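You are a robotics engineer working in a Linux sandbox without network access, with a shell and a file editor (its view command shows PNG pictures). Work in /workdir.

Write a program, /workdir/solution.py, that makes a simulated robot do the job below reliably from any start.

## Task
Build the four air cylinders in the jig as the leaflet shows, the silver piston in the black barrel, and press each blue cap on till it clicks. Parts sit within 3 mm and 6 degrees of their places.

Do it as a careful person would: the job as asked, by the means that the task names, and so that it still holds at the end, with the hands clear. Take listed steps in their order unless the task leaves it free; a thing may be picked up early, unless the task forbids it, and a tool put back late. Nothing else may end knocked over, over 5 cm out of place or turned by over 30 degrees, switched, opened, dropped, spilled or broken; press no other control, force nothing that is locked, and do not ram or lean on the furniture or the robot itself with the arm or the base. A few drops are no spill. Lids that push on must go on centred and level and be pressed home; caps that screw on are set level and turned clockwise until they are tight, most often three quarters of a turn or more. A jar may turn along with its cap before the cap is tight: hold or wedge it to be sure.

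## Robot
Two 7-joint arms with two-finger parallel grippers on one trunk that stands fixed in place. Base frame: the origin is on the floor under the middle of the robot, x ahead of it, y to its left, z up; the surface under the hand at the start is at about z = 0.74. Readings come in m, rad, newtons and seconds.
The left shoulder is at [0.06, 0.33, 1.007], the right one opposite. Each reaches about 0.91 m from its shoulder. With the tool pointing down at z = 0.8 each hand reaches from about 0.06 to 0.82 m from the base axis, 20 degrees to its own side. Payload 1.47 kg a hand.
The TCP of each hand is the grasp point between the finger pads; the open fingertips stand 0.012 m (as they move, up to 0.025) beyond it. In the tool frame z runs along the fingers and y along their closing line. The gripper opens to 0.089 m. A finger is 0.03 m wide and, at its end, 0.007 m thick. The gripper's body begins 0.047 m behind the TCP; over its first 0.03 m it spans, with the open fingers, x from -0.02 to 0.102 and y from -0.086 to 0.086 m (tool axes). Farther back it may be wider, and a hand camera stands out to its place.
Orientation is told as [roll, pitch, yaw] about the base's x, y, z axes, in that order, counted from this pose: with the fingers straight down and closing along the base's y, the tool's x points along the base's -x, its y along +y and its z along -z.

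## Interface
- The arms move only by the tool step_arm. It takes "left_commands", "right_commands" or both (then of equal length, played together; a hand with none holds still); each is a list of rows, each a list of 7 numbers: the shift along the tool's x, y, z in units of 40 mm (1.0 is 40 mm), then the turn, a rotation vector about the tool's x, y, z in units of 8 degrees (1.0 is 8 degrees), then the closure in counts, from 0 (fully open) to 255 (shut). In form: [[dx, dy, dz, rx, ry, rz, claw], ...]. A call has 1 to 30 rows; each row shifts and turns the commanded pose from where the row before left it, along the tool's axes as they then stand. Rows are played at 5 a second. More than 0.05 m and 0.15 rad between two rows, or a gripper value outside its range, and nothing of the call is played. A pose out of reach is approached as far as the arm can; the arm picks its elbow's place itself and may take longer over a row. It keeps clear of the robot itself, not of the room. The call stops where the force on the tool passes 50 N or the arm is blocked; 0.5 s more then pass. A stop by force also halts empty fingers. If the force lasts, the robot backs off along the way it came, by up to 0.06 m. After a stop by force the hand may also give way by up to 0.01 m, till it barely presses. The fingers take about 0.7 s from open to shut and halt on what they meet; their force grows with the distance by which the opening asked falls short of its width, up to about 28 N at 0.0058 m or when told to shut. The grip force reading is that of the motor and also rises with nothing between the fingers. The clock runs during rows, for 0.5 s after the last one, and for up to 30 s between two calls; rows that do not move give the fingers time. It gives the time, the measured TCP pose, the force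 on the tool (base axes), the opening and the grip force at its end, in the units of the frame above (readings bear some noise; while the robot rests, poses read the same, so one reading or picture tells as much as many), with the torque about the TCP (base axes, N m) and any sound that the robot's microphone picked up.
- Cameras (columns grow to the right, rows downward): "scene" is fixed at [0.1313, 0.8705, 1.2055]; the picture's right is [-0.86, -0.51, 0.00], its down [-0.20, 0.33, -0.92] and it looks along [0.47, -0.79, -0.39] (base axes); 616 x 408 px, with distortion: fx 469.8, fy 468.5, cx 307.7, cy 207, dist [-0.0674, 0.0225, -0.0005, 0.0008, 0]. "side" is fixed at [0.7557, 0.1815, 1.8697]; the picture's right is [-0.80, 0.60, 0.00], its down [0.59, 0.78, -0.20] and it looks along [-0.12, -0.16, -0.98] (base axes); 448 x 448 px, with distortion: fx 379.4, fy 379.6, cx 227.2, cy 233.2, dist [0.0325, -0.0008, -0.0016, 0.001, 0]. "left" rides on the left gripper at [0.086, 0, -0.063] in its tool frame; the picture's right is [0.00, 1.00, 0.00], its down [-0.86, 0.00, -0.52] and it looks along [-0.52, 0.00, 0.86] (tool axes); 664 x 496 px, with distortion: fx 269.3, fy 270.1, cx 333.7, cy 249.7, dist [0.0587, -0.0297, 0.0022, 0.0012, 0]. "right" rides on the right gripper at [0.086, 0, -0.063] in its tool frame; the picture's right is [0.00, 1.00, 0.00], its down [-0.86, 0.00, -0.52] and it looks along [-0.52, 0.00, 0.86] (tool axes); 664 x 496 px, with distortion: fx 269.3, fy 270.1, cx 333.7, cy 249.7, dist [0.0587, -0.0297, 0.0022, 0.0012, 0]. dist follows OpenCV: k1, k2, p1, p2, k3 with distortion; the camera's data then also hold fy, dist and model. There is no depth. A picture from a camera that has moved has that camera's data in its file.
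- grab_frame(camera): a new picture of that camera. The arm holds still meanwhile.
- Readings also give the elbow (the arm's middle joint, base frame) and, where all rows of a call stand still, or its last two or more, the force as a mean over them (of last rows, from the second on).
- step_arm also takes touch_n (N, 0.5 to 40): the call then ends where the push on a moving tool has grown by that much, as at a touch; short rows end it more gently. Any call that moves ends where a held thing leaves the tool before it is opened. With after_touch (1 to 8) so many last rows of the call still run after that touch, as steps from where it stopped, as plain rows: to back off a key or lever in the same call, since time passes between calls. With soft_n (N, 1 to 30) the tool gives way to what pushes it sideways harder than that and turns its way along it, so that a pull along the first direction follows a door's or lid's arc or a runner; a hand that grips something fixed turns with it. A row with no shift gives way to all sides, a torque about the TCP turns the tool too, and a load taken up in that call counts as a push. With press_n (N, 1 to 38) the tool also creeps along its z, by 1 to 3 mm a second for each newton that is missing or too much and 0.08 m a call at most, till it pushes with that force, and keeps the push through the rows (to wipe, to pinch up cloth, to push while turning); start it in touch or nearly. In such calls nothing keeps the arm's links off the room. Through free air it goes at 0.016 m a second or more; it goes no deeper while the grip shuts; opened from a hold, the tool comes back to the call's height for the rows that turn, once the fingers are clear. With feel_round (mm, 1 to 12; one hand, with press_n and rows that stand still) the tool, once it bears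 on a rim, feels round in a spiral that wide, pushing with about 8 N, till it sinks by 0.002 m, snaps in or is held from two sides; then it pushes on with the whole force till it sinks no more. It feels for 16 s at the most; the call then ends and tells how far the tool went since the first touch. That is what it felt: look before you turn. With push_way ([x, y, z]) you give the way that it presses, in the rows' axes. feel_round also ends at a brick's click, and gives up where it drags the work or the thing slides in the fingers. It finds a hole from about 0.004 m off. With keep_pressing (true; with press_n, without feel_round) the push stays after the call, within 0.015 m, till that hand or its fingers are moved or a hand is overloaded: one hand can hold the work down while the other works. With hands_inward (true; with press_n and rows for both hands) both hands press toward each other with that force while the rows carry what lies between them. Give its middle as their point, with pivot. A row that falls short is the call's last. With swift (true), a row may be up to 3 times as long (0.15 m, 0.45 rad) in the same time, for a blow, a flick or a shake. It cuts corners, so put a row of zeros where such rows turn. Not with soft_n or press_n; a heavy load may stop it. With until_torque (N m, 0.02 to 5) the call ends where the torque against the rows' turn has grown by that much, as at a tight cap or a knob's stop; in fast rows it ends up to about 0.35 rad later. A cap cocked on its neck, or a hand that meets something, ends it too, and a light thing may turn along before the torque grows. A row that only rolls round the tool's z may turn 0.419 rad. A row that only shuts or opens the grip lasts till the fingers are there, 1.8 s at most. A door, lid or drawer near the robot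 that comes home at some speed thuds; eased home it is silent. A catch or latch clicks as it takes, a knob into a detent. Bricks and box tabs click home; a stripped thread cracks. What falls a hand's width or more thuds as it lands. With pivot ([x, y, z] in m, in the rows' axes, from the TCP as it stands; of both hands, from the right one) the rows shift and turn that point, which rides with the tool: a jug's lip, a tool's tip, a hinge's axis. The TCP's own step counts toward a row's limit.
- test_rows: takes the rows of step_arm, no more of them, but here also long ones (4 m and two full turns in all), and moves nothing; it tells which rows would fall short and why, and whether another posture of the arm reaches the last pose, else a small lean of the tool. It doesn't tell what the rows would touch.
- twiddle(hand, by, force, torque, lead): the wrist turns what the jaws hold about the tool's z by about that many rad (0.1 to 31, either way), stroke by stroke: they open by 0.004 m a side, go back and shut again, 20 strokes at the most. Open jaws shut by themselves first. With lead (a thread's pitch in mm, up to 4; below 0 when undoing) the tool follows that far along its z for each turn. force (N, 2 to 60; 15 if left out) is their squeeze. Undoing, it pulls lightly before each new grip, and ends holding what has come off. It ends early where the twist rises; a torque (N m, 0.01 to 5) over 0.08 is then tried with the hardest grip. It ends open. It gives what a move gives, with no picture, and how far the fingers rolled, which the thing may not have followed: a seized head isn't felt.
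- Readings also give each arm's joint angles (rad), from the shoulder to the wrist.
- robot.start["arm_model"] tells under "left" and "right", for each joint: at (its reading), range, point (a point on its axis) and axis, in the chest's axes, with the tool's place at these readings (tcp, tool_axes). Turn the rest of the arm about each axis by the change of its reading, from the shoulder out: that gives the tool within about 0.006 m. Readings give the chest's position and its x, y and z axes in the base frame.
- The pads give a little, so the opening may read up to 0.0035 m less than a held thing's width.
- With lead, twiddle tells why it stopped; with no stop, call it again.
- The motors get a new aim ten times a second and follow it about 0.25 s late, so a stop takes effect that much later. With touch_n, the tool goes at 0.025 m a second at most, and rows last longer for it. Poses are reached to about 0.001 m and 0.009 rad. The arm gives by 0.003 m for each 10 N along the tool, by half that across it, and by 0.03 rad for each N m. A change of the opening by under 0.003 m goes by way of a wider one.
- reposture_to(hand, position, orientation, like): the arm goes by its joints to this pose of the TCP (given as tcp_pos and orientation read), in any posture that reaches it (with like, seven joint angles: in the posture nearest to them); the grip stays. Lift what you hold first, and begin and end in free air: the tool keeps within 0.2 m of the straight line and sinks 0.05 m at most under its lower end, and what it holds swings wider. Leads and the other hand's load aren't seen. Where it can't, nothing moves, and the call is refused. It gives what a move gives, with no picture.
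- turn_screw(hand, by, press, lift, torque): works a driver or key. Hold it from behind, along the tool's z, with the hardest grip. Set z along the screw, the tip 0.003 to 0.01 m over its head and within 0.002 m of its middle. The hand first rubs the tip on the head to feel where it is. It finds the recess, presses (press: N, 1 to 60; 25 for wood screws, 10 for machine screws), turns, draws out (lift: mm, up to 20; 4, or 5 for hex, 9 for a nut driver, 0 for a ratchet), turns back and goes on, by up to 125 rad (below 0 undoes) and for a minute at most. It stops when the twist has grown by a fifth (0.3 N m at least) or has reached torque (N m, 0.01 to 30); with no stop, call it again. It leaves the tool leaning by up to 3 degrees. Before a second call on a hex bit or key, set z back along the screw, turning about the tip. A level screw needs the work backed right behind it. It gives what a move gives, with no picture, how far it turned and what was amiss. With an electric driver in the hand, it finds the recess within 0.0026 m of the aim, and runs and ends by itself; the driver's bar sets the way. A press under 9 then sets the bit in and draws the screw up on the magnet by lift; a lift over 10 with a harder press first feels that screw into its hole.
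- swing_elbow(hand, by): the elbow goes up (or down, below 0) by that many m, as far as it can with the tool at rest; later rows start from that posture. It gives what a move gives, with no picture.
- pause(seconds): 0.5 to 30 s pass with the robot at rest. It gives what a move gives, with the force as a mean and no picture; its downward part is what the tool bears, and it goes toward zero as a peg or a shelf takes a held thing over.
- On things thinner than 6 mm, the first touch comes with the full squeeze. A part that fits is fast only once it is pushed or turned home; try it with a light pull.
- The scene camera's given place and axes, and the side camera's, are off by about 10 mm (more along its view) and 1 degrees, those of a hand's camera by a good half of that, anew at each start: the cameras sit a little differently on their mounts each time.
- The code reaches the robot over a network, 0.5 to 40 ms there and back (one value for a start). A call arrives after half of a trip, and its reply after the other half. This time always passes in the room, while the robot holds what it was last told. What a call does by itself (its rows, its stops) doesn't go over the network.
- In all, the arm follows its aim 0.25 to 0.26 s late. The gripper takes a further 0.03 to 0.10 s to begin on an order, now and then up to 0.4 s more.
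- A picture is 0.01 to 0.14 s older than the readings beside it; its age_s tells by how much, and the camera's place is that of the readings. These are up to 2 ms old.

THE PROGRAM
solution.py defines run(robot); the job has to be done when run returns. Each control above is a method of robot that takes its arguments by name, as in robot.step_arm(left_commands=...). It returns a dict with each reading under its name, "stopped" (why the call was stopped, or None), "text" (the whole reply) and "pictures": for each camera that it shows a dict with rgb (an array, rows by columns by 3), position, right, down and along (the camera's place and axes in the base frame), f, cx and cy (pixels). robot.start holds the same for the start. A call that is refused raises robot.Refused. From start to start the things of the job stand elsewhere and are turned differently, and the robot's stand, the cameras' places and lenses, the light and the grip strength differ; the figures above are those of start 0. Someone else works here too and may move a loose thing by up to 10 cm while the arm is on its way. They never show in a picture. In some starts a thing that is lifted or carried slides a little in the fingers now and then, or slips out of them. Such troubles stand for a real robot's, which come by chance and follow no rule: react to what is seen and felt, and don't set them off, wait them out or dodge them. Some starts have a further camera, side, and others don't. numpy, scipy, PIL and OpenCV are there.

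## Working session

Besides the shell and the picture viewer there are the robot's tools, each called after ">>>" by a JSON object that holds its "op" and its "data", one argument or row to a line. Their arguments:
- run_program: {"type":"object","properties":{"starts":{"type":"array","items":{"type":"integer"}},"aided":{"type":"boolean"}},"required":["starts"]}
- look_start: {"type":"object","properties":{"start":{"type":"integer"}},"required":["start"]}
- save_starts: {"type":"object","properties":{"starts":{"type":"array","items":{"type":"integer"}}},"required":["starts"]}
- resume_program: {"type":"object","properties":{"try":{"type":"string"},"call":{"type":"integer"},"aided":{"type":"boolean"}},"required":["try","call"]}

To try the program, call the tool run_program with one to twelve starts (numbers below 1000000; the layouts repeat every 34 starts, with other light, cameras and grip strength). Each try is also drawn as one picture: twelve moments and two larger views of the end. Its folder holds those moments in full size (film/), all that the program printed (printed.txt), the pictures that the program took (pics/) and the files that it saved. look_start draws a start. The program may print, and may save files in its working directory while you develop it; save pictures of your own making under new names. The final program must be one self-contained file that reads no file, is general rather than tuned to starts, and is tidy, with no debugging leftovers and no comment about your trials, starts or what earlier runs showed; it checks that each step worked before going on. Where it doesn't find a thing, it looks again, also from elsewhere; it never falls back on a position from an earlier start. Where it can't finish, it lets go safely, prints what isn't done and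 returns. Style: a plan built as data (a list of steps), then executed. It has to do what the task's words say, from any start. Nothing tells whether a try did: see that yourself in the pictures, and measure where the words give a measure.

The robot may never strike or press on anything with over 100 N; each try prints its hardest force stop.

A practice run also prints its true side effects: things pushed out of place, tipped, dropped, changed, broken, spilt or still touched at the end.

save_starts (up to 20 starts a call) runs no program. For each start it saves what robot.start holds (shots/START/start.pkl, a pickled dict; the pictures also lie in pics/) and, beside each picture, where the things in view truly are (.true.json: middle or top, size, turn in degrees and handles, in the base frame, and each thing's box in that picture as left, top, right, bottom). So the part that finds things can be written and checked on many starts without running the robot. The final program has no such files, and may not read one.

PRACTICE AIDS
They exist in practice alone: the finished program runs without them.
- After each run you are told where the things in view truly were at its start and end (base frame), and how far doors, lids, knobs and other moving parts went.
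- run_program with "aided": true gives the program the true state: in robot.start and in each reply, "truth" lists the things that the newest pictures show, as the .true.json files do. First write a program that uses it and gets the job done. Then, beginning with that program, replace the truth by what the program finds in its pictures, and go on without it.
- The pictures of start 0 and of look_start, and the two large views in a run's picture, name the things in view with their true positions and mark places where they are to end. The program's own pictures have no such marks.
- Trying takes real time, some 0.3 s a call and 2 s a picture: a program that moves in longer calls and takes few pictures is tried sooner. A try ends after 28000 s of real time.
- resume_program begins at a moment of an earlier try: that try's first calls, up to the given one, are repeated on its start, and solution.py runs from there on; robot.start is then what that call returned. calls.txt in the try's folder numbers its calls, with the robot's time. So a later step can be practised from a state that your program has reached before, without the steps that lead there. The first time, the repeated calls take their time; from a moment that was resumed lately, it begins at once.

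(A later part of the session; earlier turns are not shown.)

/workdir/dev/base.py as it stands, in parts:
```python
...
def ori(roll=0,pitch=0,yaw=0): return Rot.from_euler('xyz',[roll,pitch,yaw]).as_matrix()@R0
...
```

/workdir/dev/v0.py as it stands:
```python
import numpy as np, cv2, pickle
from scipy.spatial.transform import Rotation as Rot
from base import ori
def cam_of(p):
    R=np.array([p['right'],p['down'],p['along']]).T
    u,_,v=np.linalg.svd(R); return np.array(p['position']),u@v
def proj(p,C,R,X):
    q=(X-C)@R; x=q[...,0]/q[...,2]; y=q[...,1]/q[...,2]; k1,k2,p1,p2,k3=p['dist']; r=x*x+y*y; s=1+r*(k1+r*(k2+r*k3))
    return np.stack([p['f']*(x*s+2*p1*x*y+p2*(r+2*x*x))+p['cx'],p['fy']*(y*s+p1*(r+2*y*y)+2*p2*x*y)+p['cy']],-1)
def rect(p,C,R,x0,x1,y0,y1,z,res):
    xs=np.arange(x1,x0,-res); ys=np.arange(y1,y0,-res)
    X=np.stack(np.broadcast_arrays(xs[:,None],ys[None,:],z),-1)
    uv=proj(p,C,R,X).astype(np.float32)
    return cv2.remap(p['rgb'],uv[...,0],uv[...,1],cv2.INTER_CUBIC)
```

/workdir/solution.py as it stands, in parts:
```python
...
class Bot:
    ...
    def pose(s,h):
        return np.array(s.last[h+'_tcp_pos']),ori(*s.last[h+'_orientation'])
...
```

View /tmp/a.png

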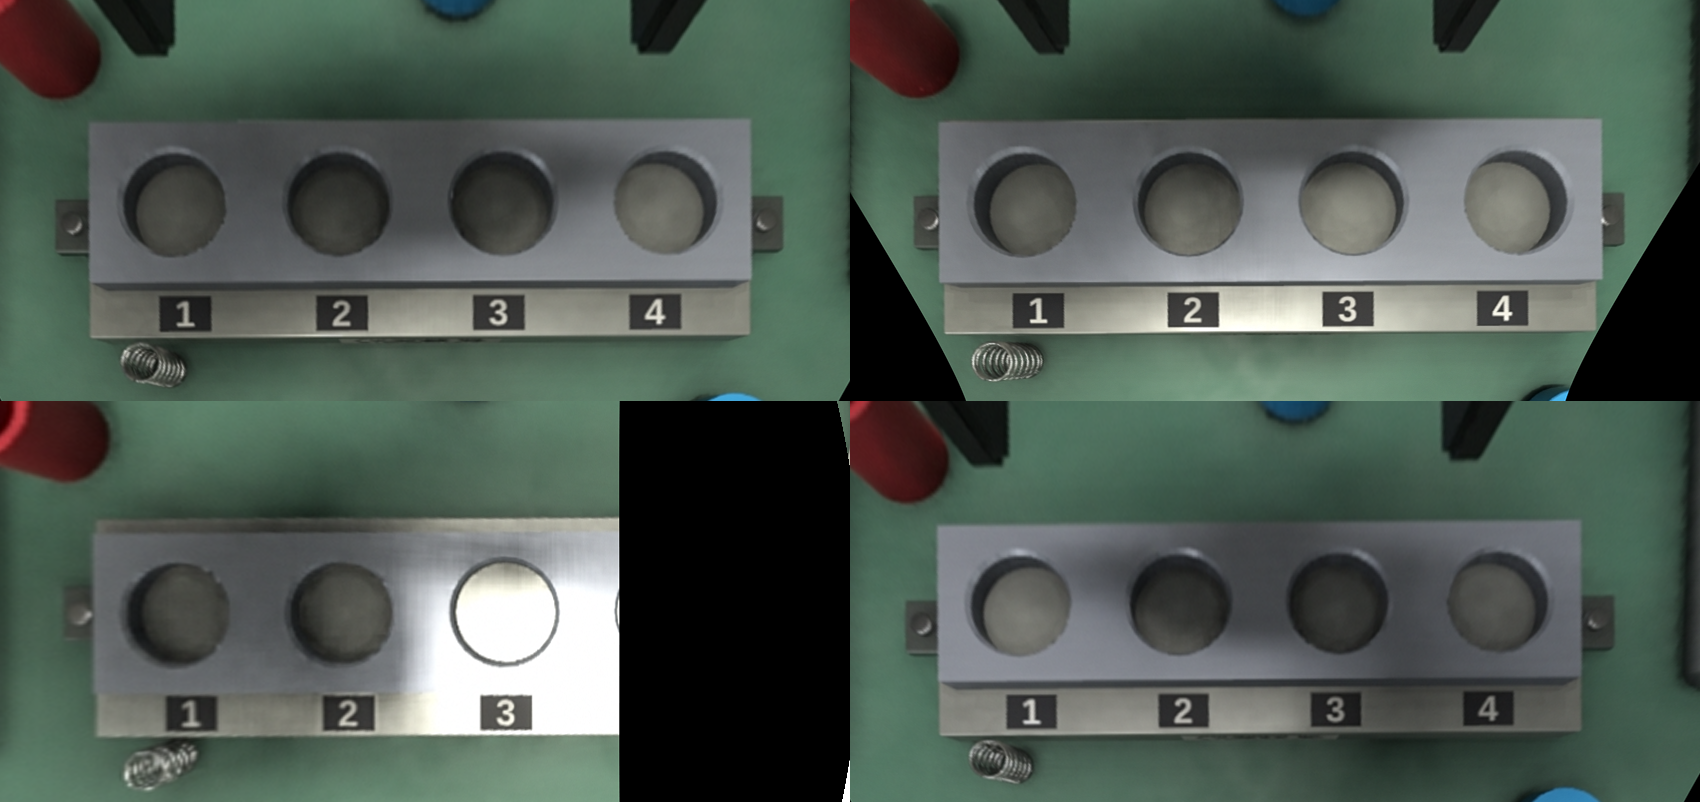

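```bash
cd /workdir/dev; cat > jigfit.py <<'E'
from v0 import *
import sys
from scipy.optimize import least_squares
np.set_printoptions(precision=3,suppress=True,linewidth=200)
L=pickle.load(open('../runs/004_start0/log.pkl','rb'))
src=sys.argv[1]
MR=Rot.from_rotvec([-0.4257,-0.4262,1.528]).as_matrix(); MT=np.array([.0862,0,-.0628])
V=[]
for r in L:
    h=r['cam'];p=r['pictures'][h];C,R=cam_of(p)
    T=ori(*r[h+'_orientation']); C2,R2=np.array(r[h+'_tcp_pos'])+T@MT,T@MR
    if src=='tcp': C,R=C2,R2
    if src=='avg': C=(C+C2)/2; R=Rot.from_matrix([R,R2]).mean().as_matrix()
    V.append((h=='right',p,C,R,cv2.GaussianBlur(p['rgb'].astype(np.float32),(0,0),.6)))
names='jx jy yaw zt zb pitch tx0 tx1 ty bx0 bx1 by lx lhx lhy r r2 d'.split()
g0=np.array([.5685,.052,0,.760,.752,.065,-.032,.032,.13,-.052,.038,.136,-.042,.007,.0105,.021,.0225,.002])
x=np.r_[g0,np.zeros(12)]
def model(g):
    jx,jy,yaw,zt,zb,pitch,tx0,tx1,ty,bx0,bx1,by,lx,lhx,lhy,r,r2,d=g
    P=[];T=[];K=[]
    def rc(x0,x1,y0,y1,z,k,nx,ny):
        for a,b,n in (((x0,y0),(x1,y0),nx),((x1,y0),(x1,y1),ny),((x1,y1),(x0,y1),nx),((x0,y1),(x0,y0),ny)):
            a=np.r_[a,z];b=np.r_[b,z];t=np.linspace(.15,.85,n)[:,None] if k==0 else np.linspace(.05,.95,n)[:,None]
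            P.append(a+(b-a)*t);T.append(np.tile((b-a)/np.linalg.norm(b-a),(n,1)));K.extend([k]*n)
    def ci(y,r,z,k):
        a=np.arange(36)*np.pi/18;P.append(np.c_[r*np.cos(a),y+r*np.sin(a),a*0+z]);T.append(np.c_[-np.sin(a),np.cos(a),a*0]);K.extend([k]*36)
    for i in (-1.5,-.5,.5,1.5):
        rc(lx-lhx,lx+lhx,i*pitch-lhy,i*pitch+lhy,zb,0,5,7); ci(i*pitch,r,zb,3); ci(i*pitch,r,zt-d,4); ci(i*pitch,r2,zt,5)
    rc(tx0,tx1,-ty,ty,zt,1,12,40); rc(bx0,bx1,-by,by,zb,2,12,40)
    return np.vstack(P),np.vstack(T),np.array(K)
def cam(x,v):
    m=x[18+6*v[0]:24+6*v[0]]; C=v[2]+v[3]@m[:3]; R=v[3]@Rot.from_rotvec(m[3:]).as_matrix()
    J=Rot.from_rotvec([0,0,x[2]]).as_matrix()
    return J.T@(C-[x[0],x[1],0]),J.T@R
def match(x,rng,kinds):
    P,T,K=model(x[:18]);M=[]
    g=dict(zip(names,x))
    for v in V:
        C,R=cam(x,v); uv=proj(v[1],C,R,P); t=proj(v[1],C,R,P+T*1e-4)-uv; n=np.c_[t[:,1],-t[:,0]]; n/=np.linalg.norm(n,axis=1)[:,None]
        Q=P+(C-P)*((g['zt']-P[:,2])/(C[2]-P[:,2]))[:,None]
        cy=(np.round(P[:,1]/g['pitch']+.5)-.5)*g['pitch']; rq=np.hypot(Q[:,0],Q[:,1]-cy)
        q=(P-C)@R
        ok=(uv[:,0]>8)&(uv[:,0]<655)&(uv[:,1]>8)&(uv[:,1]<305)&np.isin(K,kinds)&(np.hypot(q[:,0],q[:,1])<1.7*q[:,2])
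        ok&=~((K==2)&(Q[:,0]>g['tx0']-.002)&(Q[:,0]<g['tx1']+.002)&(abs(Q[:,1])<g['ty']+.002))
        ok&=~((K==3)&(rq>g['r']-.002)); ok&=~((K==4)&(rq>g['r2']-.0005)); 
        ok&=~((K==5)&((P[:,0]*(C[0]-P[:,0])+(P[:,1]-cy)*(C[1]-P[:,1]))>0))
        s=np.arange(-rng-.5,rng+.51,.25); S=(uv[:,None]+n[:,None]*s[None,:,None]).astype(np.float32)
        I=cv2.remap(v[4],S[...,0],S[...,1],cv2.INTER_CUBIC); D=I[:,4:]-I[:,:-4]; G=np.linalg.norm(D,axis=2); s=s[2:-2]
        G[K==0]=np.maximum(-D[K==0].sum(2),0)
        j=(G*np.exp(-.5*(s/rng)**2)).argmax(1); i=np.arange(len(j))
        for _ in range(3):
            j=np.clip(j,1,len(s)-2); j=j+(G[i,j+1]>G[i,j])-1*(G[i,j-1]>G[i,j])
        ok&=(j>0)&(j<len(s)-1); j=np.clip(j,1,len(s)-2); a,b,c=G[i,j-1],G[i,j],G[i,j+1]; ok&=b>8
        o=s[j]+.25*np.clip(.5*(a-c)/(a-2*b+c-1e-9),-1,1)
        M.append((ok,(uv+n*o[:,None])[ok],n[ok]))
    return M,K
def res(x,M,split=False):
    P,_,_=model(x[:18]); o=[((proj(v[1],*cam(x,v),P[m[0]])-m[1])*m[2]).sum(1) for v,m in zip(V,M)]
    return o if split else np.concatenate(o)
for it,rng in enumerate([12,12,8,6,4,3,3,2,2,1.5,1.5]):
    M,K=match(x,rng,[0,1] if it<3 else [0,1,2,3] if it<7 else [0,1,2,3,4,5]); xp=x.copy()
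    x=least_squares(lambda x:np.r_[res(x,M),(x-xp)*100],x,loss='cauchy',f_scale=rng/5,x_scale=1e-3,max_nfev=8).x
print(src,{n:round(v*1000,2) for n,v in zip(names,x.tolist())}); print(x[18:]*1000)
R_=res(x,M,True)
for k in range(6):
    r=np.concatenate([a[K[m[0]]==k] for a,m in zip(R_,M)]); print(k,len(r),np.median(abs(r)).round(3),r.std().round(3))
for i,v in enumerate(V):
    P,_,_=model(x[:18]); m=M[i]; C,R=cam(x,v)
    f=least_squares(lambda d:((proj(v[1],C+d,R,P[m[0]])-m[1])*m[2]).sum(1),np.zeros(3),loss='cauchy',f_scale=.3,x_scale=1e-3)
    print(i,len(m[1]),np.median(abs(R_[i])).round(2),f.x*1000,np.median(abs(f.fun)).round(2))
E
python3 jigfit.py cam & python3 jigfit.py tcp > /tmp/o; wait; cat /tmp/o
```

```text
cam {'jx': 568.0, 'jy': 49.47, 'yaw': 4.49, 'zt': 760.81, 'zb': 751.73, 'pitch': 66.04, 'tx0': -32.14, 'tx1': 32.1, 'ty': 131.95, 'bx0': -51.81, 'bx1': 39.49, 'by': 139.23, 'lx': -41.98, 'lhx': 7.38, 'lhy': 10.85, 'r': 20.6, 'r2': 21.97, 'd': 1.89}
[-2.223 -1.478 -1.008 -1.628 -1.268 -0.03  -7.513 -1.477 -6.297  0.274  1.099  3.067]
0 1815 0.216 0.344
1 1658 0.235 0.401
2 1186 0.309 0.48
3 773 0.185 0.336
4 2065 0.271 0.53
5 1095 0.266 0.44
0 441 0.16 [-0.041 -0.11  -0.056] 0.12
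1 456 0.16 [-0.011  0.048 -0.111] 0.13
2 410 0.32 [ 0.156  0.308 -0.098] 0.13
3 461 0.21 [-0.093 -0.124  0.016] 0.16
4 339 0.33 [-0.097 -0.469  0.75 ] 0.19
5 405 0.51 [ 0.448 -0.234 -0.19 ] 0.25
6 502 0.47 [ 0.349 -0.166 -0.067] 0.16
7 396 0.26 [ 0.114 -0.18   0.13 ] 0.12
8 392 0.2 [ 0.148  0.066 -0.235] 0.15
9 513 0.25 [0.051 0.229 0.091] 0.2
10 437 0.16 [-0.011  0.131 -0.022] 0.12
11 442 0.18 [-0.06  -0.016 -0.078] 0.15
12 435 0.17 [-0.09  -0.001  0.145] 0.15
13 406 0.23 [ 0.126 -0.139  0.017] 0.14
14 358 0.24 [-0.093 -0.085  0.316] 0.2
15 473 0.47 [-0.311  0.173  0.201] 0.2
16 407 0.33 [-0.241  0.174  0.02 ] 0.17
17 402 0.27 [0.01  0.188 0.271] 0.13
18 412 0.14 [ 0.108 -0.027 -0.097] 0.13
19 505 0.29 [-0.248  0.137  0.058] 0.21
tcp {'jx': 567.98, 'jy': 50.06, 'yaw': 0.06, 'zt': 761.49, 'zb': 752.46, 'pitch': 66.03, 'tx0': -32.06, 'tx1': 32.0, 'ty': 132.0, 'bx0': -51.68, 'bx1': 39.25, 'by': 139.27, 'lx': -41.95, 'lhx': 7.38, 'lhy': 10.86, 'r': 20.6, 'r2': 21.97, 'd': 1.91}
[-1.3   -0.845 -2.003 -0.114 -4.563  2.634 -6.829 -1.049 -6.474  1.606 -2.142  6.024]
0 1803 0.169 0.268
1 1663 0.19 0.341
2 1220 0.286 0.408
3 768 0.187 0.276
4 2086 0.223 0.48
5 1114 0.19 0.323
0 441 0.23 [-0.046 -0.225 -0.008] 0.13
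1 461 0.19 [0.03  0.056 0.084] 0.15
2 427 0.2 [-0.007 -0.172  0.038] 0.16
3 451 0.22 [-0.105  0.138  0.057] 0.16
4 329 0.26 [ 0.131 -0.099  0.562] 0.18
5 438 0.17 [ 0.011 -0.023  0.062] 0.16
6 500 0.13 [ 0.     0.024 -0.055] 0.13
7 404 0.18 [-0.067  0.009 -0.05 ] 0.16
8 400 0.16 [ 0.03   0.068 -0.045] 0.15
9 514 0.18 [-0.129 -0.047  0.102] 0.16
10 438 0.2 [ 0.011 -0.179 -0.009] 0.14
11 443 0.23 [ 0.019 -0.149 -0.09 ] 0.17
12 436 0.23 [-0.069  0.132  0.025] 0.17
13 412 0.24 [-0.061 -0.039 -0.156] 0.2
14 354 0.3 [ 0.249 -0.017  0.134] 0.2
15 457 0.23 [0.069 0.177 0.255] 0.17
16 434 0.2 [0.016 0.086 0.111] 0.16
17 403 0.19 [ 0.172  0.029 -0.05 ] 0.16
18 419 0.16 [ 0.013 -0.021 -0.   ] 0.16
19 493 0.29 [-0.122  0.273  0.183] 0.18
```

```bash
mkdir -p /workdir/src; cd /workdir/src; cat > 00_head.py <<'E'
"""Builds four air cylinders in the jig: barrels, then pistons, springs and caps.

The hand cameras are calibrated on the jig, parts are found by their outlines, and every part is
looked at before it is gripped, in the fingers, and again in its place.
"""
from dataclasses import dataclass, replace

import cv2
import numpy as np
from scipy.optimize import least_squares
from scipy.spatial.transform import Rotation

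TABLE = 0.74
UP = np.array([0.0, 0.0, 1.0])
TOOL_DOWN = np.diag([-1.0, 1.0, -1.0])
CAMERA_POS = np.array([0.0862, 0.0, -0.0628])
CAMERA_ROT = Rotation.from_rotvec([-0.4257, -0.4262, 1.528]).as_matrix()
MAX_OPENING = 0.0889

# The jig, in its own frame: origin on the table under the middle of the row of pockets.
POCKET_Y = (0.099, 0.033, -0.033, -0.099)
POCKET_RADIUS = 0.0206
JIG_FLOOR, JIG_TOP = 0.012, 0.021
JIG_BASE = (-0.052, 0.0395, -0.1395, 0.1395)
JIG_PLATE = (-0.032, 0.032, -0.132, 0.132)


class Trouble(Exception):
    """A move or a check did not come out as it should."""


# ---------------------------------------------------------------- geometry

def unit(v):
    return v / (np.linalg.norm(v, axis=-1, keepdims=True) + 1e-12)


def turn(rotvec):
    return Rotation.from_rotvec(rotvec).as_matrix()


def rotvec(rot):
    return Rotation.from_matrix(rot).as_rotvec()


def heading(angle):
    return np.array([np.cos(angle), np.sin(angle), 0.0])


def at_height(point, z):
    return np.array([point[0], point[1], z])


def flat_distance(a, b):
    return np.linalg.norm((np.asarray(a) - b)[..., :2], axis=-1)


def tool_rot(yaw, tilt=0.0):
    """Tool axes with a level closing line; a positive tilt raises the camera's side."""
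    return turn(UP * yaw) @ turn([0.0, tilt, 0.0]) @ TOOL_DOWN


def tip_reach(opening):
    """How far the fingertips stand beyond the TCP; they swing on a 55 mm link."""
    spread = 0.0355 - (MAX_OPENING - opening) / 2
    return np.sqrt(0.055 ** 2 - spread ** 2) - 0.0298


E
cat > 10_view.py <<'E'
# ---------------------------------------------------------------- pictures

def sample(image, uv, mode=cv2.INTER_LINEAR):
    """The image's values at a two-dimensional array of pixel positions."""
    return cv2.remap(image, uv.astype(np.float32), None, mode)


class Mount:
    """Where a hand camera sits on its tool: a shift and a turn away from the nominal place."""

    def __init__(self):
        self.set(np.zeros(6))

    def set(self, error):
        self.error = error
        self.pos = CAMERA_POS + error[:3]
        self.rot = turn(error[3:]) @ CAMERA_ROT


class View:
    """A hand camera's picture, with the tool pose and the opening that it was taken at."""

    def __init__(self, picture, mount, tool_pos, tool_axes, opening):
        self.lens, self.mount = picture, mount
        self.tool_pos, self.tool_axes = tool_pos, tool_axes
        self.rgb = cv2.GaussianBlur(picture["rgb"].astype(np.float32), (0, 0), 0.6)
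        self.clear = self._clear_of_fingers(opening)
        self.edges = self._edge_field()

    @property
    def eye(self):
        return self.tool_pos + self.tool_axes @ self.mount.pos

    def project(self, points):
        """Pixel positions; points far outside the field of view get one outside the picture."""
        q = (points - self.eye) @ (self.tool_axes @ self.mount.rot)
        depth = np.maximum(q[..., 2], 1e-4)
        x, y = q[..., 0] / depth, q[..., 1] / depth
        k1, k2, p1, p2, k3 = self.lens["dist"]
        r2 = x * x + y * y
        held = np.minimum(r2, 2.8)
        scale = 1 + held * (k1 + held * (k2 + held * k3))
        near = held / np.maximum(r2, 1e-12)
        u = x * scale + near * (2 * p1 * x * y + p2 * (r2 + 2 * x * x))
        v = y * scale + near * (p1 * (r2 + 2 * y * y) + 2 * p2 * x * y)
        uv = np.stack([self.lens["f"] * u + self.lens["cx"], self.lens["fy"] * v + self.lens["cy"]], -1)
        return np.clip(uv, -20000, 20000)

    def shows(self, uv):
        """Which pixel positions are inside the picture and not covered by the fingers."""
        rows, columns = self.clear.shape
        return self.clear[np.clip(uv[..., 1], 0, rows - 1).astype(int),
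                          np.clip(uv[..., 0], 0, columns - 1).astype(int)] > 0

    def trace(self, points, tangents):
        """Pixel positions of points on an outline, and the outline's normals there."""
        uv = self.project(points)
        along = unit(self.project(points + 1e-4 * tangents) - uv)
        return uv, np.stack([along[..., 1], -along[..., 0]], -1)

    def agreement(self, points, tangents):
        """For each outline point: how well an edge follows it (-1 to 1), and whether it shows."""
        uv, normal = self.trace(points, tangents)
        field = sample(self.edges, uv.reshape(-1, uv.shape[-2], 2)).reshape(*uv.shape[:-1], 3)
        nx, ny = normal[..., 0], normal[..., 1]
        return field[..., 0] * (nx * nx - ny * ny) + field[..., 1] * 2 * nx * ny, self.shows(uv)

    def nearest_edges(self, points, tangents, reach):
        """Searches across an outline for edges; gives which were found, where, and the normals."""
        uv, normal = self.trace(points, tangents)
        steps = np.arange(-reach - 0.5, reach + 0.51, 0.25)
        profile = sample(self.rgb, uv[:, None] + normal[:, None] * steps[:, None], cv2.INTER_CUBIC)
        slope = np.linalg.norm(profile[:, 4:] - profile[:, :-4], axis=2)
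        steps, index = steps[2:-2], np.arange(len(uv))
        best = (slope * np.exp(-0.5 * (steps / reach) ** 2)).argmax(1)
        for _ in range(3):
            best = np.clip(best, 1, len(steps) - 2)
            here = slope[index, best]
            best = best + (slope[index, best + 1] > here) - 1 * (slope[index, best - 1] > here)
        found = (best > 0) & (best < len(steps) - 1) & self.shows(uv)
        best = np.clip(best, 1, len(steps) - 2)
        before, peak, after = (slope[index, best + k] for k in (-1, 0, 1))
        offset = steps[best] + 0.25 * np.clip(0.5 * (before - after) / (before - 2 * peak + after - 1e-6), -1, 1)
        return found & (peak > 4), uv + normal * offset[:, None], normal

    def _clear_of_fingers(self, opening):
        clear = np.zeros(self.rgb.shape[:2], np.uint8)
        clear[4:-4, 4:-4] = 1
        tip, inner = tip_reach(opening), opening / 2
        sections = [(tip + 0.001, 0.0165, inner - 0.001, inner + 0.008),
                    (tip - 0.036, 0.0165, inner - 0.001, inner + 0.013),
                    (tip - 0.052, 0.019, inner - 0.001, inner + 0.022),
                    (-0.07, 0.02, inner / 3, 0.06 + inner / 3)]
        for side in (-1, 1):
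            for pair in zip(sections, sections[1:]):
                corners = np.array([[x, side * y, z] for z, half, *across in pair
                                    for x in (-half, half) for y in across])
                uv = self.project(self.tool_pos + corners @ self.tool_axes.T)
                cv2.fillConvexPoly(clear, cv2.convexHull(uv.astype(np.int32)), 0)
        return clear

    def _edge_field(self):
        """Edge direction as (cos, sin) of the doubled angle, and strength; saturates at low contrast."""
        level = np.log(self.rgb + 25)
        gx = cv2.Sobel(level, cv2.CV_32F, 1, 0, scale=1 / 8)
        gy = cv2.Sobel(level, cv2.CV_32F, 0, 1, scale=1 / 8)
        field = np.stack([(gx * gx - gy * gy).sum(2), 2 * (gx * gy).sum(2), (gx * gx + gy * gy).sum(2)], -1)
        strength = field[..., 2]
        floor = 0.025 ** 2 + 6 * np.median(strength) + 0.3 * cv2.GaussianBlur(strength, (0, 0), 1.5)
        return field / (strength + floor)[..., None]


def fit_edges(views, outline, values, spread, reaches):
    """Adjusts values until outline(view, values) lies on the edges of all views.

    outline gives points, tangents and which of them can be seen. spread is how far each value is
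    expected to be off; reaches are the search widths in pixels, one for each round. Gives the
    values and the share of outline points that ended on an edge.
    """
    prior, spread, share = np.array(values, float), np.array(spread, float), 0.0
    values = prior
    for reach in reaches:
        matches, expected = [], 0
        for view in views:
            points, tangents, seen = outline(view, values)
            found, uv, normal = view.nearest_edges(points, tangents, reach)
            expected += np.sum(seen & view.shows(uv))
            matches.append((view, found & seen, uv[found & seen], normal[found & seen]))

        def residuals(trial):
            gaps = [((view.project(outline(view, trial)[0][used]) - uv) * normal).sum(1)
                    for view, used, uv, normal in matches]
            return np.concatenate(gaps + [0.3 * (trial - prior) / spread])

        fit = least_squares(residuals, values, loss="cauchy", f_scale=reach / 4, x_scale=spread, max_nfev=6)
        values = fit.x
        share = np.sum(np.abs(fit.fun[:-len(prior)]) < 0.8) / max(expected, 1)
    return values, share


E
cat > 20_jig.py <<'E'
# ---------------------------------------------------------------- the jig

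class Jig:
    """The jig's place on the table, and the edges of it that the cameras are calibrated on."""

    def __init__(self, x=0.0, y=0.0, yaw=0.0):
        self.move_to(x, y, yaw)
        labels = [self._rectangle((-0.0494, -0.0346, y - 0.0109, y + 0.0109), JIG_FLOOR, 0.003) for y in POCKET_Y]
        angles = np.linspace(0, 2 * np.pi, 32, endpoint=False)
        ring = np.array([heading(angle) for angle in angles])
        floors = [(ring * POCKET_RADIUS + [0, y, JIG_FLOOR], np.cross(UP, ring)) for y in POCKET_Y]
        edges = labels + floors + [self._rectangle(JIG_PLATE, JIG_TOP, 0.006)]
        self.points, self.tangents = (np.vstack(column) for column in zip(*edges))

    def move_to(self, x, y, yaw):
        self.pos, self.yaw, self.rot = np.array([x, y, TABLE]), yaw, turn(UP * yaw)

    def to_base(self, points):
        return self.pos + np.asarray(points) @ self.rot.T

    def from_base(self, points):
        return (points - self.pos) @ self.rot

    def pocket(self, index):
        """The middle of a pocket's floor."""
        return self.to_base([0.0, POCKET_Y[index], JIG_FLOOR])

    def outline(self, eye):
        sight = self.from_base(eye) - self.points
        at_top = self.points + sight * ((JIG_TOP - self.points[:, 2]) / sight[:, 2])[:, None]
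        off_middle = np.min([np.hypot(at_top[:, 0], at_top[:, 1] - y) for y in POCKET_Y], axis=0)
        over_plate = (np.abs(at_top[:, 0]) < JIG_PLATE[1] + 0.002) & (off_middle > POCKET_RADIUS - 0.002)
        seen = (self.points[:, 2] == JIG_TOP) | ~over_plate
        return self.to_base(self.points), self.tangents @ self.rot.T, seen

    @staticmethod
    def _rectangle(bounds, z, spacing):
        x0, x1, y0, y1 = bounds
        corners = np.array([[x0, y0, z], [x1, y0, z], [x1, y1, z], [x0, y1, z], [x0, y0, z]])
        points, tangents = [], []
        for a, b in zip(corners, corners[1:]):
            for share in np.linspace(0, 1, int(np.linalg.norm(b - a) / spacing) + 2)[1:-1]:
                points.append(a + share * (b - a))
                tangents.append(unit(b - a))
        return np.array(points), np.array(tangents)


def search_jig(view):
    """The jig's rough place in one view, and how well its edges agree there."""
    cell = 0.002
    xs, ys = np.arange(0.25, 0.95, cell), np.arange(-0.6, 0.6, cell)
    layers = []
    for z in (JIG_FLOOR, JIG_TOP):
        grid = np.stack(np.broadcast_arrays(xs[:, None], ys, TABLE + z), -1)
        along = [np.multiply(*view.agreement(grid, heading(k * np.pi / 4))) for k in range(4)]
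        layers += [along[0] - along[2], along[1] - along[3]]
    layers = cv2.GaussianBlur(np.stack(layers, -1).astype(np.float32) / 2, (0, 0), 0.7)
    best, half = (-1.0, None), 80
    for yaw in np.arange(-0.6, 0.6, 0.015):
        jig = Jig(yaw=yaw)
        points, tangents = jig.to_base(jig.points), jig.tangents @ jig.rot.T
        row, column = (np.round(points[:, :2] / cell).astype(int) + half).T
        layer, angle = 2 * (jig.points[:, 2] == JIG_TOP), 2 * np.arctan2(tangents[:, 1], tangents[:, 0])
        pattern = np.zeros((2 * half + 1, 2 * half + 1, 4), np.float32)
        pattern[row, column, layer], pattern[row, column, layer + 1] = np.cos(angle), np.sin(angle)
        _, score, _, (j, i) = cv2.minMaxLoc(cv2.matchTemplate(layers, pattern, cv2.TM_CCORR) / len(points))
        if score > best[0]:
            best = (score, (xs[i + half], ys[j + half], yaw))
    return best[0], Jig(*best[1])


def fit_jig(jig, views, reaches, mounts=()):
    """Fits the jig's place, and that of the given camera mounts, to the views."""
    def outline(view, values):
        jig.move_to(*values[:3])
        if view.mount in mounts:
            first = 3 + 6 * mounts.index(view.mount)
            view.mount.set(values[first:first + 6])
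        return jig.outline(view.eye)

    values = np.concatenate([jig.pos[:2], [jig.yaw]] + [mount.error for mount in mounts])
    spread = [0.02, 0.02, 0.1] + ([0.005] * 3 + [0.01] * 3) * len(mounts)
    values, share = fit_edges(views, outline, values, spread, reaches)
    for view in views:
        outline(view, values)
    return share


E
cd ../dev; cat > lib.py <<'E'
import glob,pickle,time,sys,json
for _f in sorted(glob.glob('/workdir/src/[0-8]*.py')): exec(compile(open(_f).read(),_f,'exec'))
np.set_printoptions(precision=4,suppress=True,linewidth=200)
from truth import things
def ori(r,p,y): return Rotation.from_euler('xyz',[r,p,y]).as_matrix()@TOOL_DOWN
def mkview(r,h,m): return View(r['pictures'][h],m,np.array(r[h+'_tcp_pos']),ori(*r[h+'_orientation']),r[h+'_width'])
def rect(v,x0,x1,y0,y1,z,res,jig=None):
    X=np.stack(np.broadcast_arrays(np.arange(x1,x0,-res)[:,None],np.arange(y1,y0,-res)[None,:],z),-1)
    if jig: X=jig.to_base(X)
    return sample(v.lens['rgb'],v.project(X))
def tile(ims,n,path='/tmp/a.png'):
    ims=list(ims)
    while len(ims)%n: ims.append(ims[0]*0)
    cv2.imwrite(path,np.vstack([np.hstack(ims[i:i+n]) for i in range(0,len(ims),n)])[...,::-1])
E
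cat > t1.py <<'E'
from lib import *
ims=[];J={}
for i in range(34):
    s=pickle.load(open(f'../shots/{i}/start.pkl','rb')); o=[];t=time.time();best=None
    for h in ('left','right'):
        m=Mount(); v=mkview(s,h,m); sc,j=search_jig(v); sh=fit_jig(j,[v],(4,3,2,1.5),[m]); o+=[round(sc,2),j.pos[:2],round(j.yaw,3),round(sh,2)]
        if best is None or sc>best[0]: best=(sc,j,v)
    print(i,*o,round(time.time()-t,1)); J[i]=(*best[1].pos[:2],best[1].yaw)
    ims.append(rect(best[2],-.1,.4,-.4,.4,0,.0025,best[1]))
tile(ims,5); pickle.dump(J,open('jigs.pkl','wb'))
E
python3 t1.py
```

```text
0 0.49 [0.5681 0.0511] 0.006 0.98 0.43 [0.5668 0.0598] 0.001 0.91 4.0
1 0.42 [ 0.5713 -0.1566] -0.009 0.98 0.43 [ 0.5553 -0.1514] -0.01 0.91 5.2
2 0.38 [ 0.5597 -0.1054] -0.004 0.96 0.39 [ 0.5685 -0.116 ] 0.026 0.74 4.6
3 0.41 [0.6153 0.0016] 0.015 0.93 0.43 [0.6084 0.0111] 0.005 0.94 5.0
4 0.46 [ 0.563  -0.1001] 0.008 0.94 0.44 [ 0.5243 -0.1177] 0.015 0.81 4.5
5 0.45 [ 0.5721 -0.0976] 0.01 0.95 0.47 [ 0.564  -0.1011] -0.001 0.91 5.1
6 0.42 [ 0.5627 -0.1   ] -0.0 0.92 0.42 [ 0.5587 -0.0952] 0.004 0.94 4.7
7 0.39 [ 0.5705 -0.0505] 0.004 0.95 0.49 [ 0.5728 -0.0564] -0.001 0.91 5.2
8 0.18 [ 0.5642 -0.1472] -0.004 1.0 0.49 [ 0.5678 -0.1471] 0.01 0.86 4.5
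9 0.42 [ 0.5673 -0.1002] 0.006 0.97 0.43 [ 0.573  -0.0978] 0.003 0.93 5.0
10 0.4 [0.5676 0.0117] -0.021 0.67 0.41 [ 0.5682 -0.002 ] 0.006 0.84 5.5
11 0.47 [0.5625 0.0517] 0.007 0.96 0.4 [0.5573 0.0571] 0.011 0.96 4.4
12 0.49 [0.5565 0.0043] -0.003 0.87 0.43 [0.5584 0.0021] -0.009 0.91 4.6
13 0.43 [ 0.5703 -0.0563] -0.009 0.95 0.49 [ 0.5751 -0.0499] 0.005 0.93 4.8
14 0.41 [0.5663 0.0513] 0.009 0.84 0.45 [0.5682 0.0475] 0.009 0.8 4.9
15 0.44 [ 0.572  -0.0018] 0.008 0.97 0.51 [0.5614 0.0009] -0.0 0.95 5.2
16 0.52 [ 0.5385 -0.0571] 0.002 0.85 0.3 [ 0.5552 -0.0389] -0.002 0.69 4.7
17 0.43 [ 0.6183 -0.0985] 0.002 0.94 0.36 [ 0.6202 -0.0956] -0.006 0.95 4.6
18 0.45 [ 0.5672 -0.0517] -0.005 0.93 0.47 [ 0.5638 -0.0472] 0.001 0.91 4.7
19 0.43 [ 0.5715 -0.0542] 0.0 0.89 0.46 [ 0.5619 -0.0508] -0.004 0.94 4.2
20 0.16 [0.7482 0.0733] -0.054 0.34 0.43 [ 0.5629 -0.0492] 0.002 0.95 4.6
21 0.47 [0.5627 0.1452] -0.007 0.95 0.41 [0.5386 0.1385] 0.021 0.74 5.2
22 0.38 [ 0.5669 -0.1041] -0.008 0.94 0.43 [ 0.5686 -0.0992] -0.001 0.93 5.3
23 0.47 [ 0.5617 -0.052 ] -0.001 0.93 0.43 [ 0.5575 -0.0514] -0.009 0.89 6.1
24 0.47 [ 0.5651 -0.0087] -0.001 0.95 0.44 [ 0.5703 -0.0003] -0.009 0.95 5.1
25 0.43 [ 0.6129 -0.0445] 0.012 0.92 0.41 [ 0.6132 -0.054 ] -0.007 0.93 9.3
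26 0.42 [ 0.5644 -0.0549] -0.0 0.97 0.35 [ 0.5631 -0.0454] -0.002 0.97 5.8
27 0.25 [ 0.5612 -0.0009] -0.007 0.96 0.47 [0.5655 0.0019] -0.006 0.92 4.6
28 0.47 [ 0.56   -0.0511] -0.007 0.94 0.32 [ 0.5672 -0.0515] -0.002 0.95 4.6
29 0.44 [ 0.6128 -0.1062] 0.005 0.85 0.48 [ 0.6248 -0.1007] -0.0 0.9 5.2
30 0.47 [ 0.569  -0.0533] -0.003 0.93 0.44 [ 0.5626 -0.0507] -0.007 0.96 4.9
31 0.45 [0.6085 0.0012] 0.006 0.89 0.37 [0.6056 0.0099] -0.011 0.7 5.1
32 0.49 [0.5679 0.0463] -0.003 0.94 0.44 [0.5593 0.0522] 0.001 0.92 5.1
33 0.49 [0.5664 0.0525] -0.005 0.94 0.44 [0.5626 0.0441] -0.014 0.91 5.0
```

View /tmp/a.png

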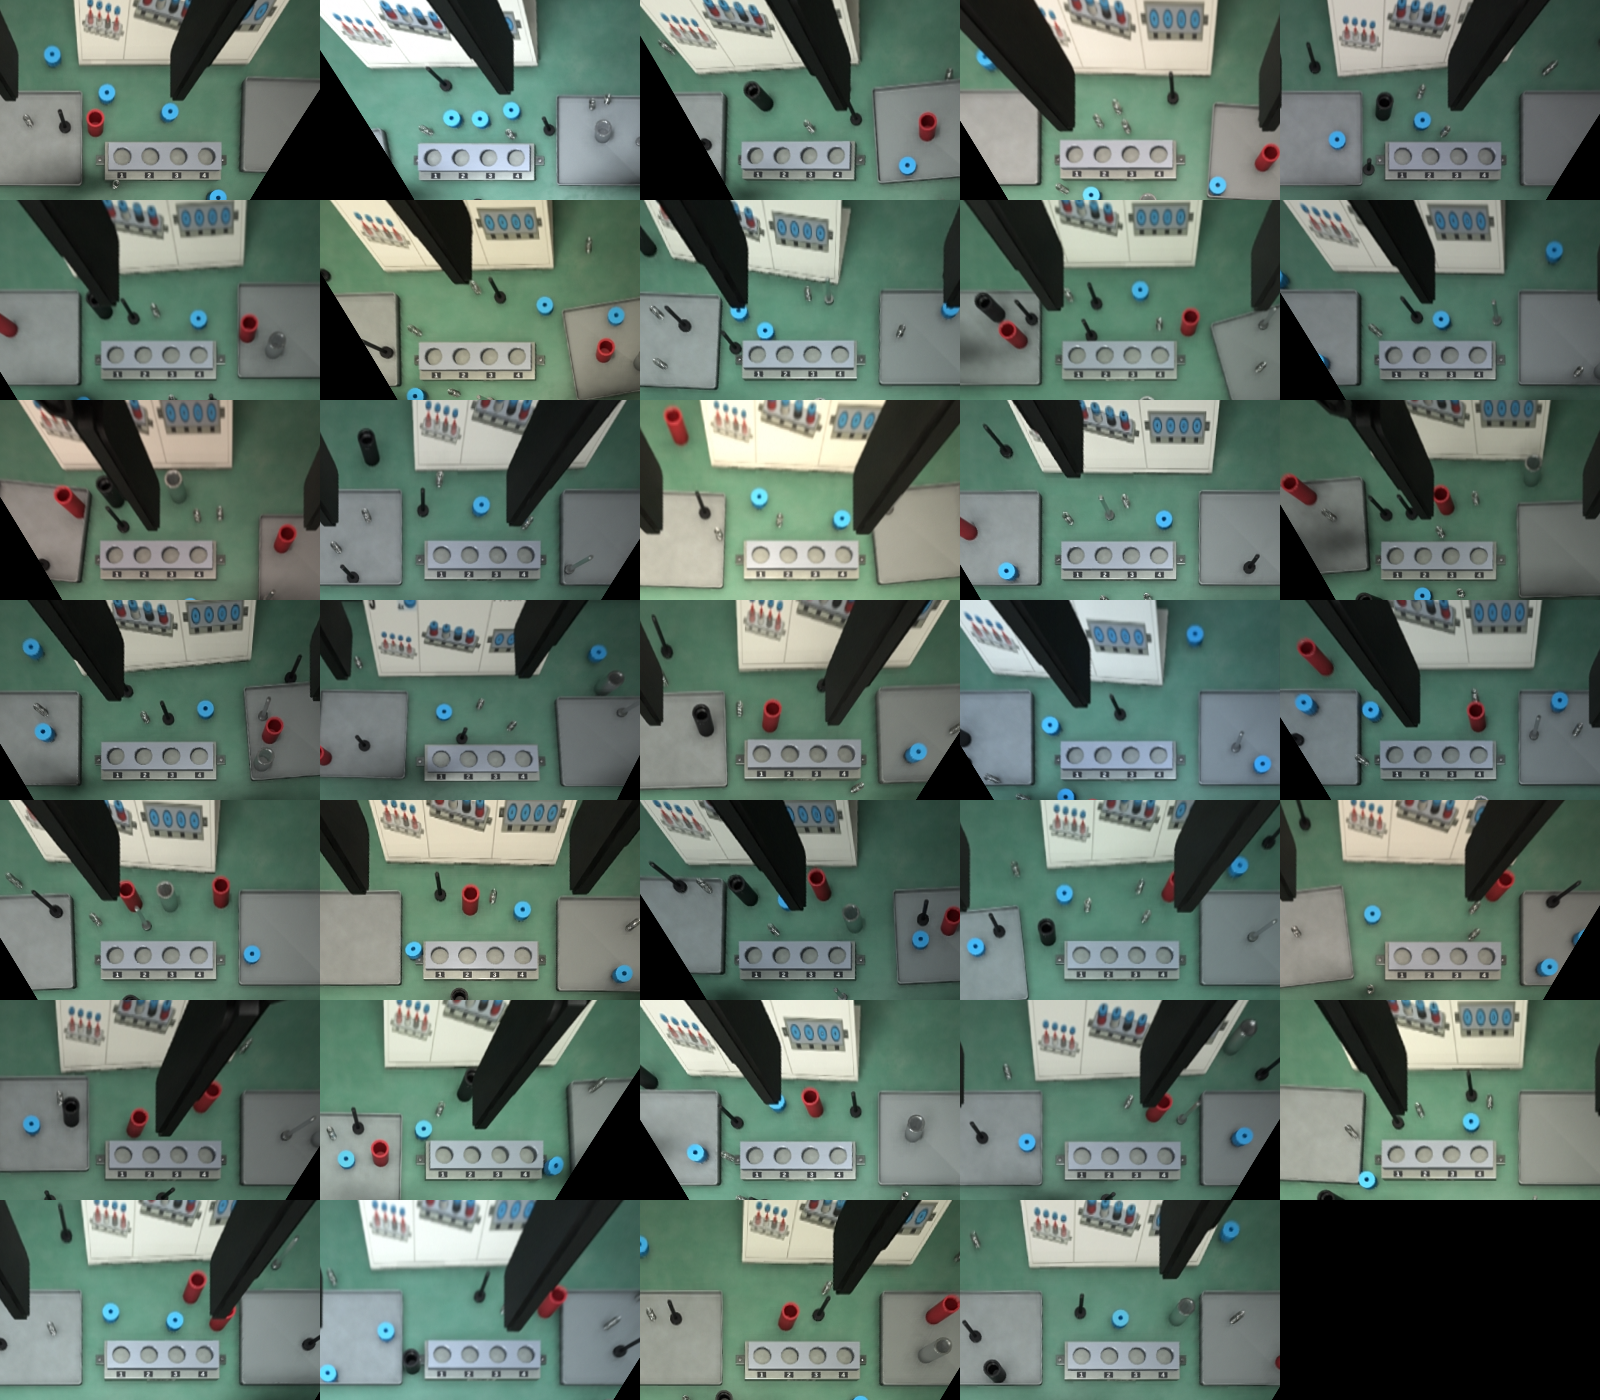

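```bash
cd /workdir/src; cat > 50_arm.py <<'E'
# ---------------------------------------------------------------- the arms

class Arm:
    """One arm: keeps track of its commanded pose and turns poses into rows."""

    def __init__(self, robot, name):
        self.robot, self.name = robot, name
        self.side = 1 if name == "left" else -1
        self.shoulder = np.array([0.06, 0.33 * self.side, 1.007])
        self.mount = Mount()
        self.read(robot.start)
        self.aim_pos, self.aim_rot, self.aim_opening = self.pos, self.rot, self.opening

    def read(self, reply):
        self.pos = np.array(reply[self.name + "_tcp_pos"])
        self.rot = Rotation.from_euler("xyz", reply[self.name + "_orientation"]).as_matrix() @ TOOL_DOWN
        self.force = np.array(reply[self.name + "_ft_force"])
        self.opening = reply[self.name + "_width"]
        return reply

    def view_of(self, reply):
        return View(reply["pictures"][self.name], self.mount, self.pos, self.rot, self.opening)

    def look(self):
        return self.view_of(self.robot.grab_frame(camera=self.name))

    def slack(self, pos, rot):
        """How much farther the arm could stretch with the tool at this pose."""
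        to_wrist = pos - 0.2468 * rot[:, 2] - self.shoulder
        along = to_wrist @ rot[:, 2]
        across = np.linalg.norm(to_wrist - along * rot[:, 2])
        return 0.6488 - np.hypot(along, across - 0.076)

    def rows(self, poses, speed):
        """Rows that lead straight through the poses, and the pose after each of them."""
        claw = float(np.clip(255 * (1 - self.aim_opening / 0.0892), 0, 255))
        pos, rot, rows, reached = self.aim_pos, self.aim_rot, [], []
        for goal_pos, goal_rot in poses:
            shift, spin = goal_pos - pos, rotvec(rot.T @ goal_rot)
            count = int(max(np.linalg.norm(shift) * 5 / speed, np.linalg.norm(spin) / 0.145)) + 1
            for _ in range(count):
                rows.append((rot.T @ shift / count / 0.04).tolist() + (np.degrees(spin) / count / 8).tolist() + [claw])
                pos, rot = pos + shift / count, rot @ turn(spin / count)
                reached.append((pos, rot))
        return rows, reached

    def move(self, *poses, speed=0.2, **options):
        """Moves through the poses; gives why the robot stopped early, or None."""
        rows, reached = self.rows(poses, speed)
        for first in range(0, len(rows), 30):
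            path = [(self.aim_pos, self.aim_rot)] + reached[first:first + 30]
            reply = self.read(self.robot.step_arm(**{self.name + "_commands": rows[first:first + 30]}, **options))
            self.aim_pos, self.aim_rot = path[-1]
            stopped = reply["stopped"]
            if stopped or np.linalg.norm(self.pos - self.aim_pos) > 0.012:
                self.aim_pos, self.aim_rot = self.pos, self.rot
                return stopped or "fell short"
        return None


E
cd ../dev; cat > rec.py <<'E'

import pickle, time, zlib
class Recorder:
    def __init__(self, robot):
        self._r=robot; self.start=robot.start; self.Refused=robot.Refused; self.log=[('start',{},self._pack(robot.start))]; self.n=0
    def _pack(self,r):
        r=dict(r); r['pictures']={c:{**p,'rgb':cv2.imencode('.png',p['rgb'])[1]} for c,p in r.get('pictures',{}).items()}
        return r
    def __getattr__(self,name):
        f=getattr(self._r,name)
        def call(**kw):
            self.n+=1
            try: r=f(**kw)
            except self.Refused as e:
                self.log.append((name,kw,{'refused':str(e)})); raise
            self.log.append((name,kw,self._pack(r))); self.last=r
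            return r
        return call
    def save(self): pickle.dump(self.log,open('log.pkl','wb'))
E
cat > build.sh <<'E'
#!/bin/bash
# usage: build.sh [tail.py]
cd /workdir
if [ -z "$1" ]; then cat src/*.py > solution.py; else cat src/*.py dev/rec.py dev/$1 > solution.py; fi
python3 -m py_compile solution.py && wc -l solution.py; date
E
chmod +x build.sh
cat > tail_collect.py <<'E'
def run(robot):
    robot=Recorder(robot)
    try: collect(robot)
    finally: robot.save()
def collect(robot):
    t0=time.time()
    arms=[Arm(robot,n) for n in ('left','right')]
    sc,jig=max((search_jig(a.view_of(robot.start)) for a in arms),key=lambda x:x[0])
    def go(a,p,R):
        p=np.array(p,float)
        while a.slack(p,R)<.025: p=p-0.005*unit(at_height(p-a.shoulder,0))
        s=a.move((p,R),(p,R),(p,R),speed=.24)
        print(a.name,p.round(3),s,((a.pos-p)*1000).round(1),robot.last[a.name+'_joint angles'])
    go(arms[1],[.42,-.52,.98],tool_rot(-.6))
    for a in arms:
        s=a.side
        for x,y,z,yaw,tilt in [(-.17,.40,.21,0,0),(-.02,.40,.21,0,0),(.16,.40,.19,0,-.2),(.14,.13,.19,0,-.25),(-.02,.13,.21,0,0),(0,.03,.10,0,0),(0,.05,.12,.8,-.3),(0,.07,.13,1.7,0),(-.17,.13,.21,0,0)]:
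            go(a,jig.to_base([x,y*s,z]),tool_rot(yaw*s,tilt)); a.look()
        if 'truth' in robot.start:
            for t in robot.start['truth']:
                c=np.array(t['centre'])
                if c[1]*s>0.1 and c[0]<.73:
                    for yaw in (0,1.2):
                        go(a,at_height(c,.815),tool_rot(yaw*s)); a.look()
        go(a,at_height(a.pos,.95),a.aim_rot)
        go(a,[.42,.52*s,.98],tool_rot(.6*s))
    a=arms[0]
    for i in range(3):
        r=a.read(robot.reposture_to(hand='left',position=[.42,.52,.982+.002*i],orientation=[0,0,.6],like=robot.last['left_joint angles'])); print(a.pos,r['clock'],r['stopped'],r['left_joint angles'])
    print(time.time()-t0)
E
./build.sh tail_collect.py
```

```text
405 solution.py
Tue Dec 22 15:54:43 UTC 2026
```

>>> {"op": "run_program", "data": {
  "starts": [0],
  "aided": true
}}

```text
start 0: the program ran to its end; ended at 110 s after 84 calls; force stops 0; side effects: none; picture: runs/005_start0/film.png
truly, at the start (base frame, m): cylinder barrel middle [0.646, 0.213, 0.757], turned 160.0 degrees; piston rod middle [0.76, -0.399, 0.764], turned 71.0 degrees; return spring middle [0.505, 0.163, 0.75], turned 160.0 degrees; cylinder barrel middle [0.483, -0.346, 0.757], turned 128.0 degrees; piston rod middle [0.792, 0.457, 0.764], turned -39.0 degrees; return spring middle [0.415, -0.195, 0.75], turned 16.0 degrees; cylinder barrel middle [0.41, 0.369, 0.757], turned 37.0 degrees; piston rod middle [0.676, -0.331, 0.768], turned -82.0 degrees; return spring middle [0.657, 0.375, 0.754], turned 155.0 degrees; cylinder barrel middle [0.697, -0.412, 0.757], turned 105.0 degrees; piston rod middle [0.647, 0.288, 0.768], turned -46.0 degrees; return spring middle [0.373, -0.055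, 0.75], turned -144.0 degrees; end cap middle [0.821, 0.318, 0.746], turned -164.0 degrees; end cap middle [0.681, 0.033, 0.746], turned -142.0 degrees; end cap middle [0.727, 0.185, 0.746], turned -160.0 degrees; end cap middle [0.472, -0.082, 0.746], turned -155.0 degrees
truly, at the end (base frame, m): cylinder barrel middle [0.646, 0.213, 0.757], turned 160.0 degrees; piston rod middle [0.76, -0.399, 0.764], turned 71.0 degrees; return spring middle [0.505, 0.163, 0.75], turned 160.0 degrees; cylinder barrel middle [0.483, -0.346, 0.757], turned 128.0 degrees; piston rod middle [0.792, 0.457, 0.764], turned -39.0 degrees; return spring middle [0.415, -0.195, 0.75], turned 16.0 degrees; cylinder barrel middle [0.41, 0.369, 0.757], turned 37.0 degrees; piston rod middle [0.676, -0.331, 0.768], turned -82.0 degrees; return spring middle [0.657, 0.375, 0.754], turned 155.0 degrees; cylinder barrel middle [0.697, -0.412, 0.757], turned 105.0 degrees; piston rod middle [0.647, 0.288, 0.768], turned -46.0 degrees; return spring middle [0.373, -0.055, 0.75], turned -144.0 degrees; end cap middle [0.821, 0.318, 0.746], turned -164.0 degrees; end cap middle [0.681, 0.033, 0.746], turned -142.0 degrees; end cap middle [0.727, 0.185, 0.746], turned -160.0 degrees; end cap middle [0.472, -0.082, 0.746], turned -155.0 degrees
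, 1.312, -2.599]
right [ 0.55  -0.348  0.95 ] None [ 0.1 -0.6  0.2] [1.803, -0.585, -1.609, 1.95, -0.623, 1.241, -2.724]
right [ 0.73  -0.348  0.93 ] None [-2.8 -0.5 -1.4] [2.402, -0.88, -2.025, 1.379, -0.869, 1.182, -2.731]
right [ 0.71  -0.078  0.93 ] None [-1.4 -0.7 -0.8] [2.925, -0.911, -2.1, 1.255, -0.953, 1.204, -2.314]
right [ 0.55  -0.078  0.95 ] None [-2.  -1.2 -1.3] [2.604, -0.675, -1.827, 1.71, -0.681, 1.3, -2.222]
right [0.57  0.022 0.84 ] None [0.4 0.5 1.5] [3.035, -0.948, -2.089, 1.468, -0.846, 1.223, -2.082]
right [0.57  0.002 0.86 ] None [-0.1 -0.2  0.7] [3.06, -0.871, -2.059, 1.56, -1.096, 1.333, -1.107]
right [ 0.57  -0.018  0.87 ] None [ 0.6 -0.   0.1] [2.902, -0.857, -2.039, 1.562, -0.798, 1.23, -0.431]
right [ 0.4   -0.078  0.95 ] None [-1.3  0.1  1.7] [2.236, -0.897, -1.265, 2.171, -0.857, 1.412, -1.824]
right [ 0.483 -0.346  0.815] stopped in row 7 (right hand): the arm was blocked (forearm on something outside); the commanded pose is now the measured one [-25.2  80.   39.2] [1.775, -1.103, -1.426, 2.354, -1.136, 1.335, -2.171]
right [ 0.483 -0.346  0.815] stopped in row 2 (right hand): the arm was blocked (forearm on something outside); the commanded pose is now the measured one [-24.4  79.8  38. ] [1.775, -1.096, -1.431, 2.353, -1.134, 1.325, -2.126]
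right [ 0.415 -0.195  0.815] None [-0.2 -1.8  1.8] [1.925, -1.079, -1.499, 2.461, -1.197, 1.232, -1.944]
right [ 0.415 -0.195  0.815] None [ 0.1 -0.2  0.1] [1.92, -0.888, -1.534, 2.471, -1.082, 1.072, -0.801]
right [ 0.676 -0.331  0.815] None [-0.1  0.2  0. ] [2.316, -1.216, -1.803, 1.485, -1.194, 1.384, -2.56]
right [ 0.676 -0.331  0.815] None [ 0.5  0.3 -0.1] [2.34, -1.136, -1.897, 1.491, -1.096, 1.309, -1.386]
right [ 0.697 -0.412  0.815] None [-1.1 -0.7 -0.4] [2.278, -1.251, -1.819, 1.339, -1.197, 1.412, -2.737]
right [ 0.697 -0.412  0.815] None [0.8 0.  0.4] [2.307, -1.187, -1.911, 1.332, -1.11, 1.358, -1.557]
right [ 0.698 -0.412  0.95 ] None [-0.4  1.2 -1.4] [2.358, -1.042, -1.805, 1.147, -0.993, 1.592, -1.632]
right [ 0.42 -0.52  0.98] stopped in row 4 (right hand): the arm was blocked; the commanded pose is now the measured one [189.3  79.4 -21.6] [1.932, -0.951, -1.602, 1.609, -0.956, 1.518, -1.773]
[0.4196 0.5197 0.9823] 108.3 None [1.141, -1.059, -1.141, 2.149, -0.92, 1.607, -2.267]
[0.4196 0.5203 0.9842] 109.0 None [1.124, -1.023, -1.145, 2.145, -0.894, 1.583, -2.286]
[0.4201 0.5197 0.9864] 109.8 None [1.107, -0.988, -1.145, 2.145, -0.867, 1.56, -2.306]
166.71208477020264
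```

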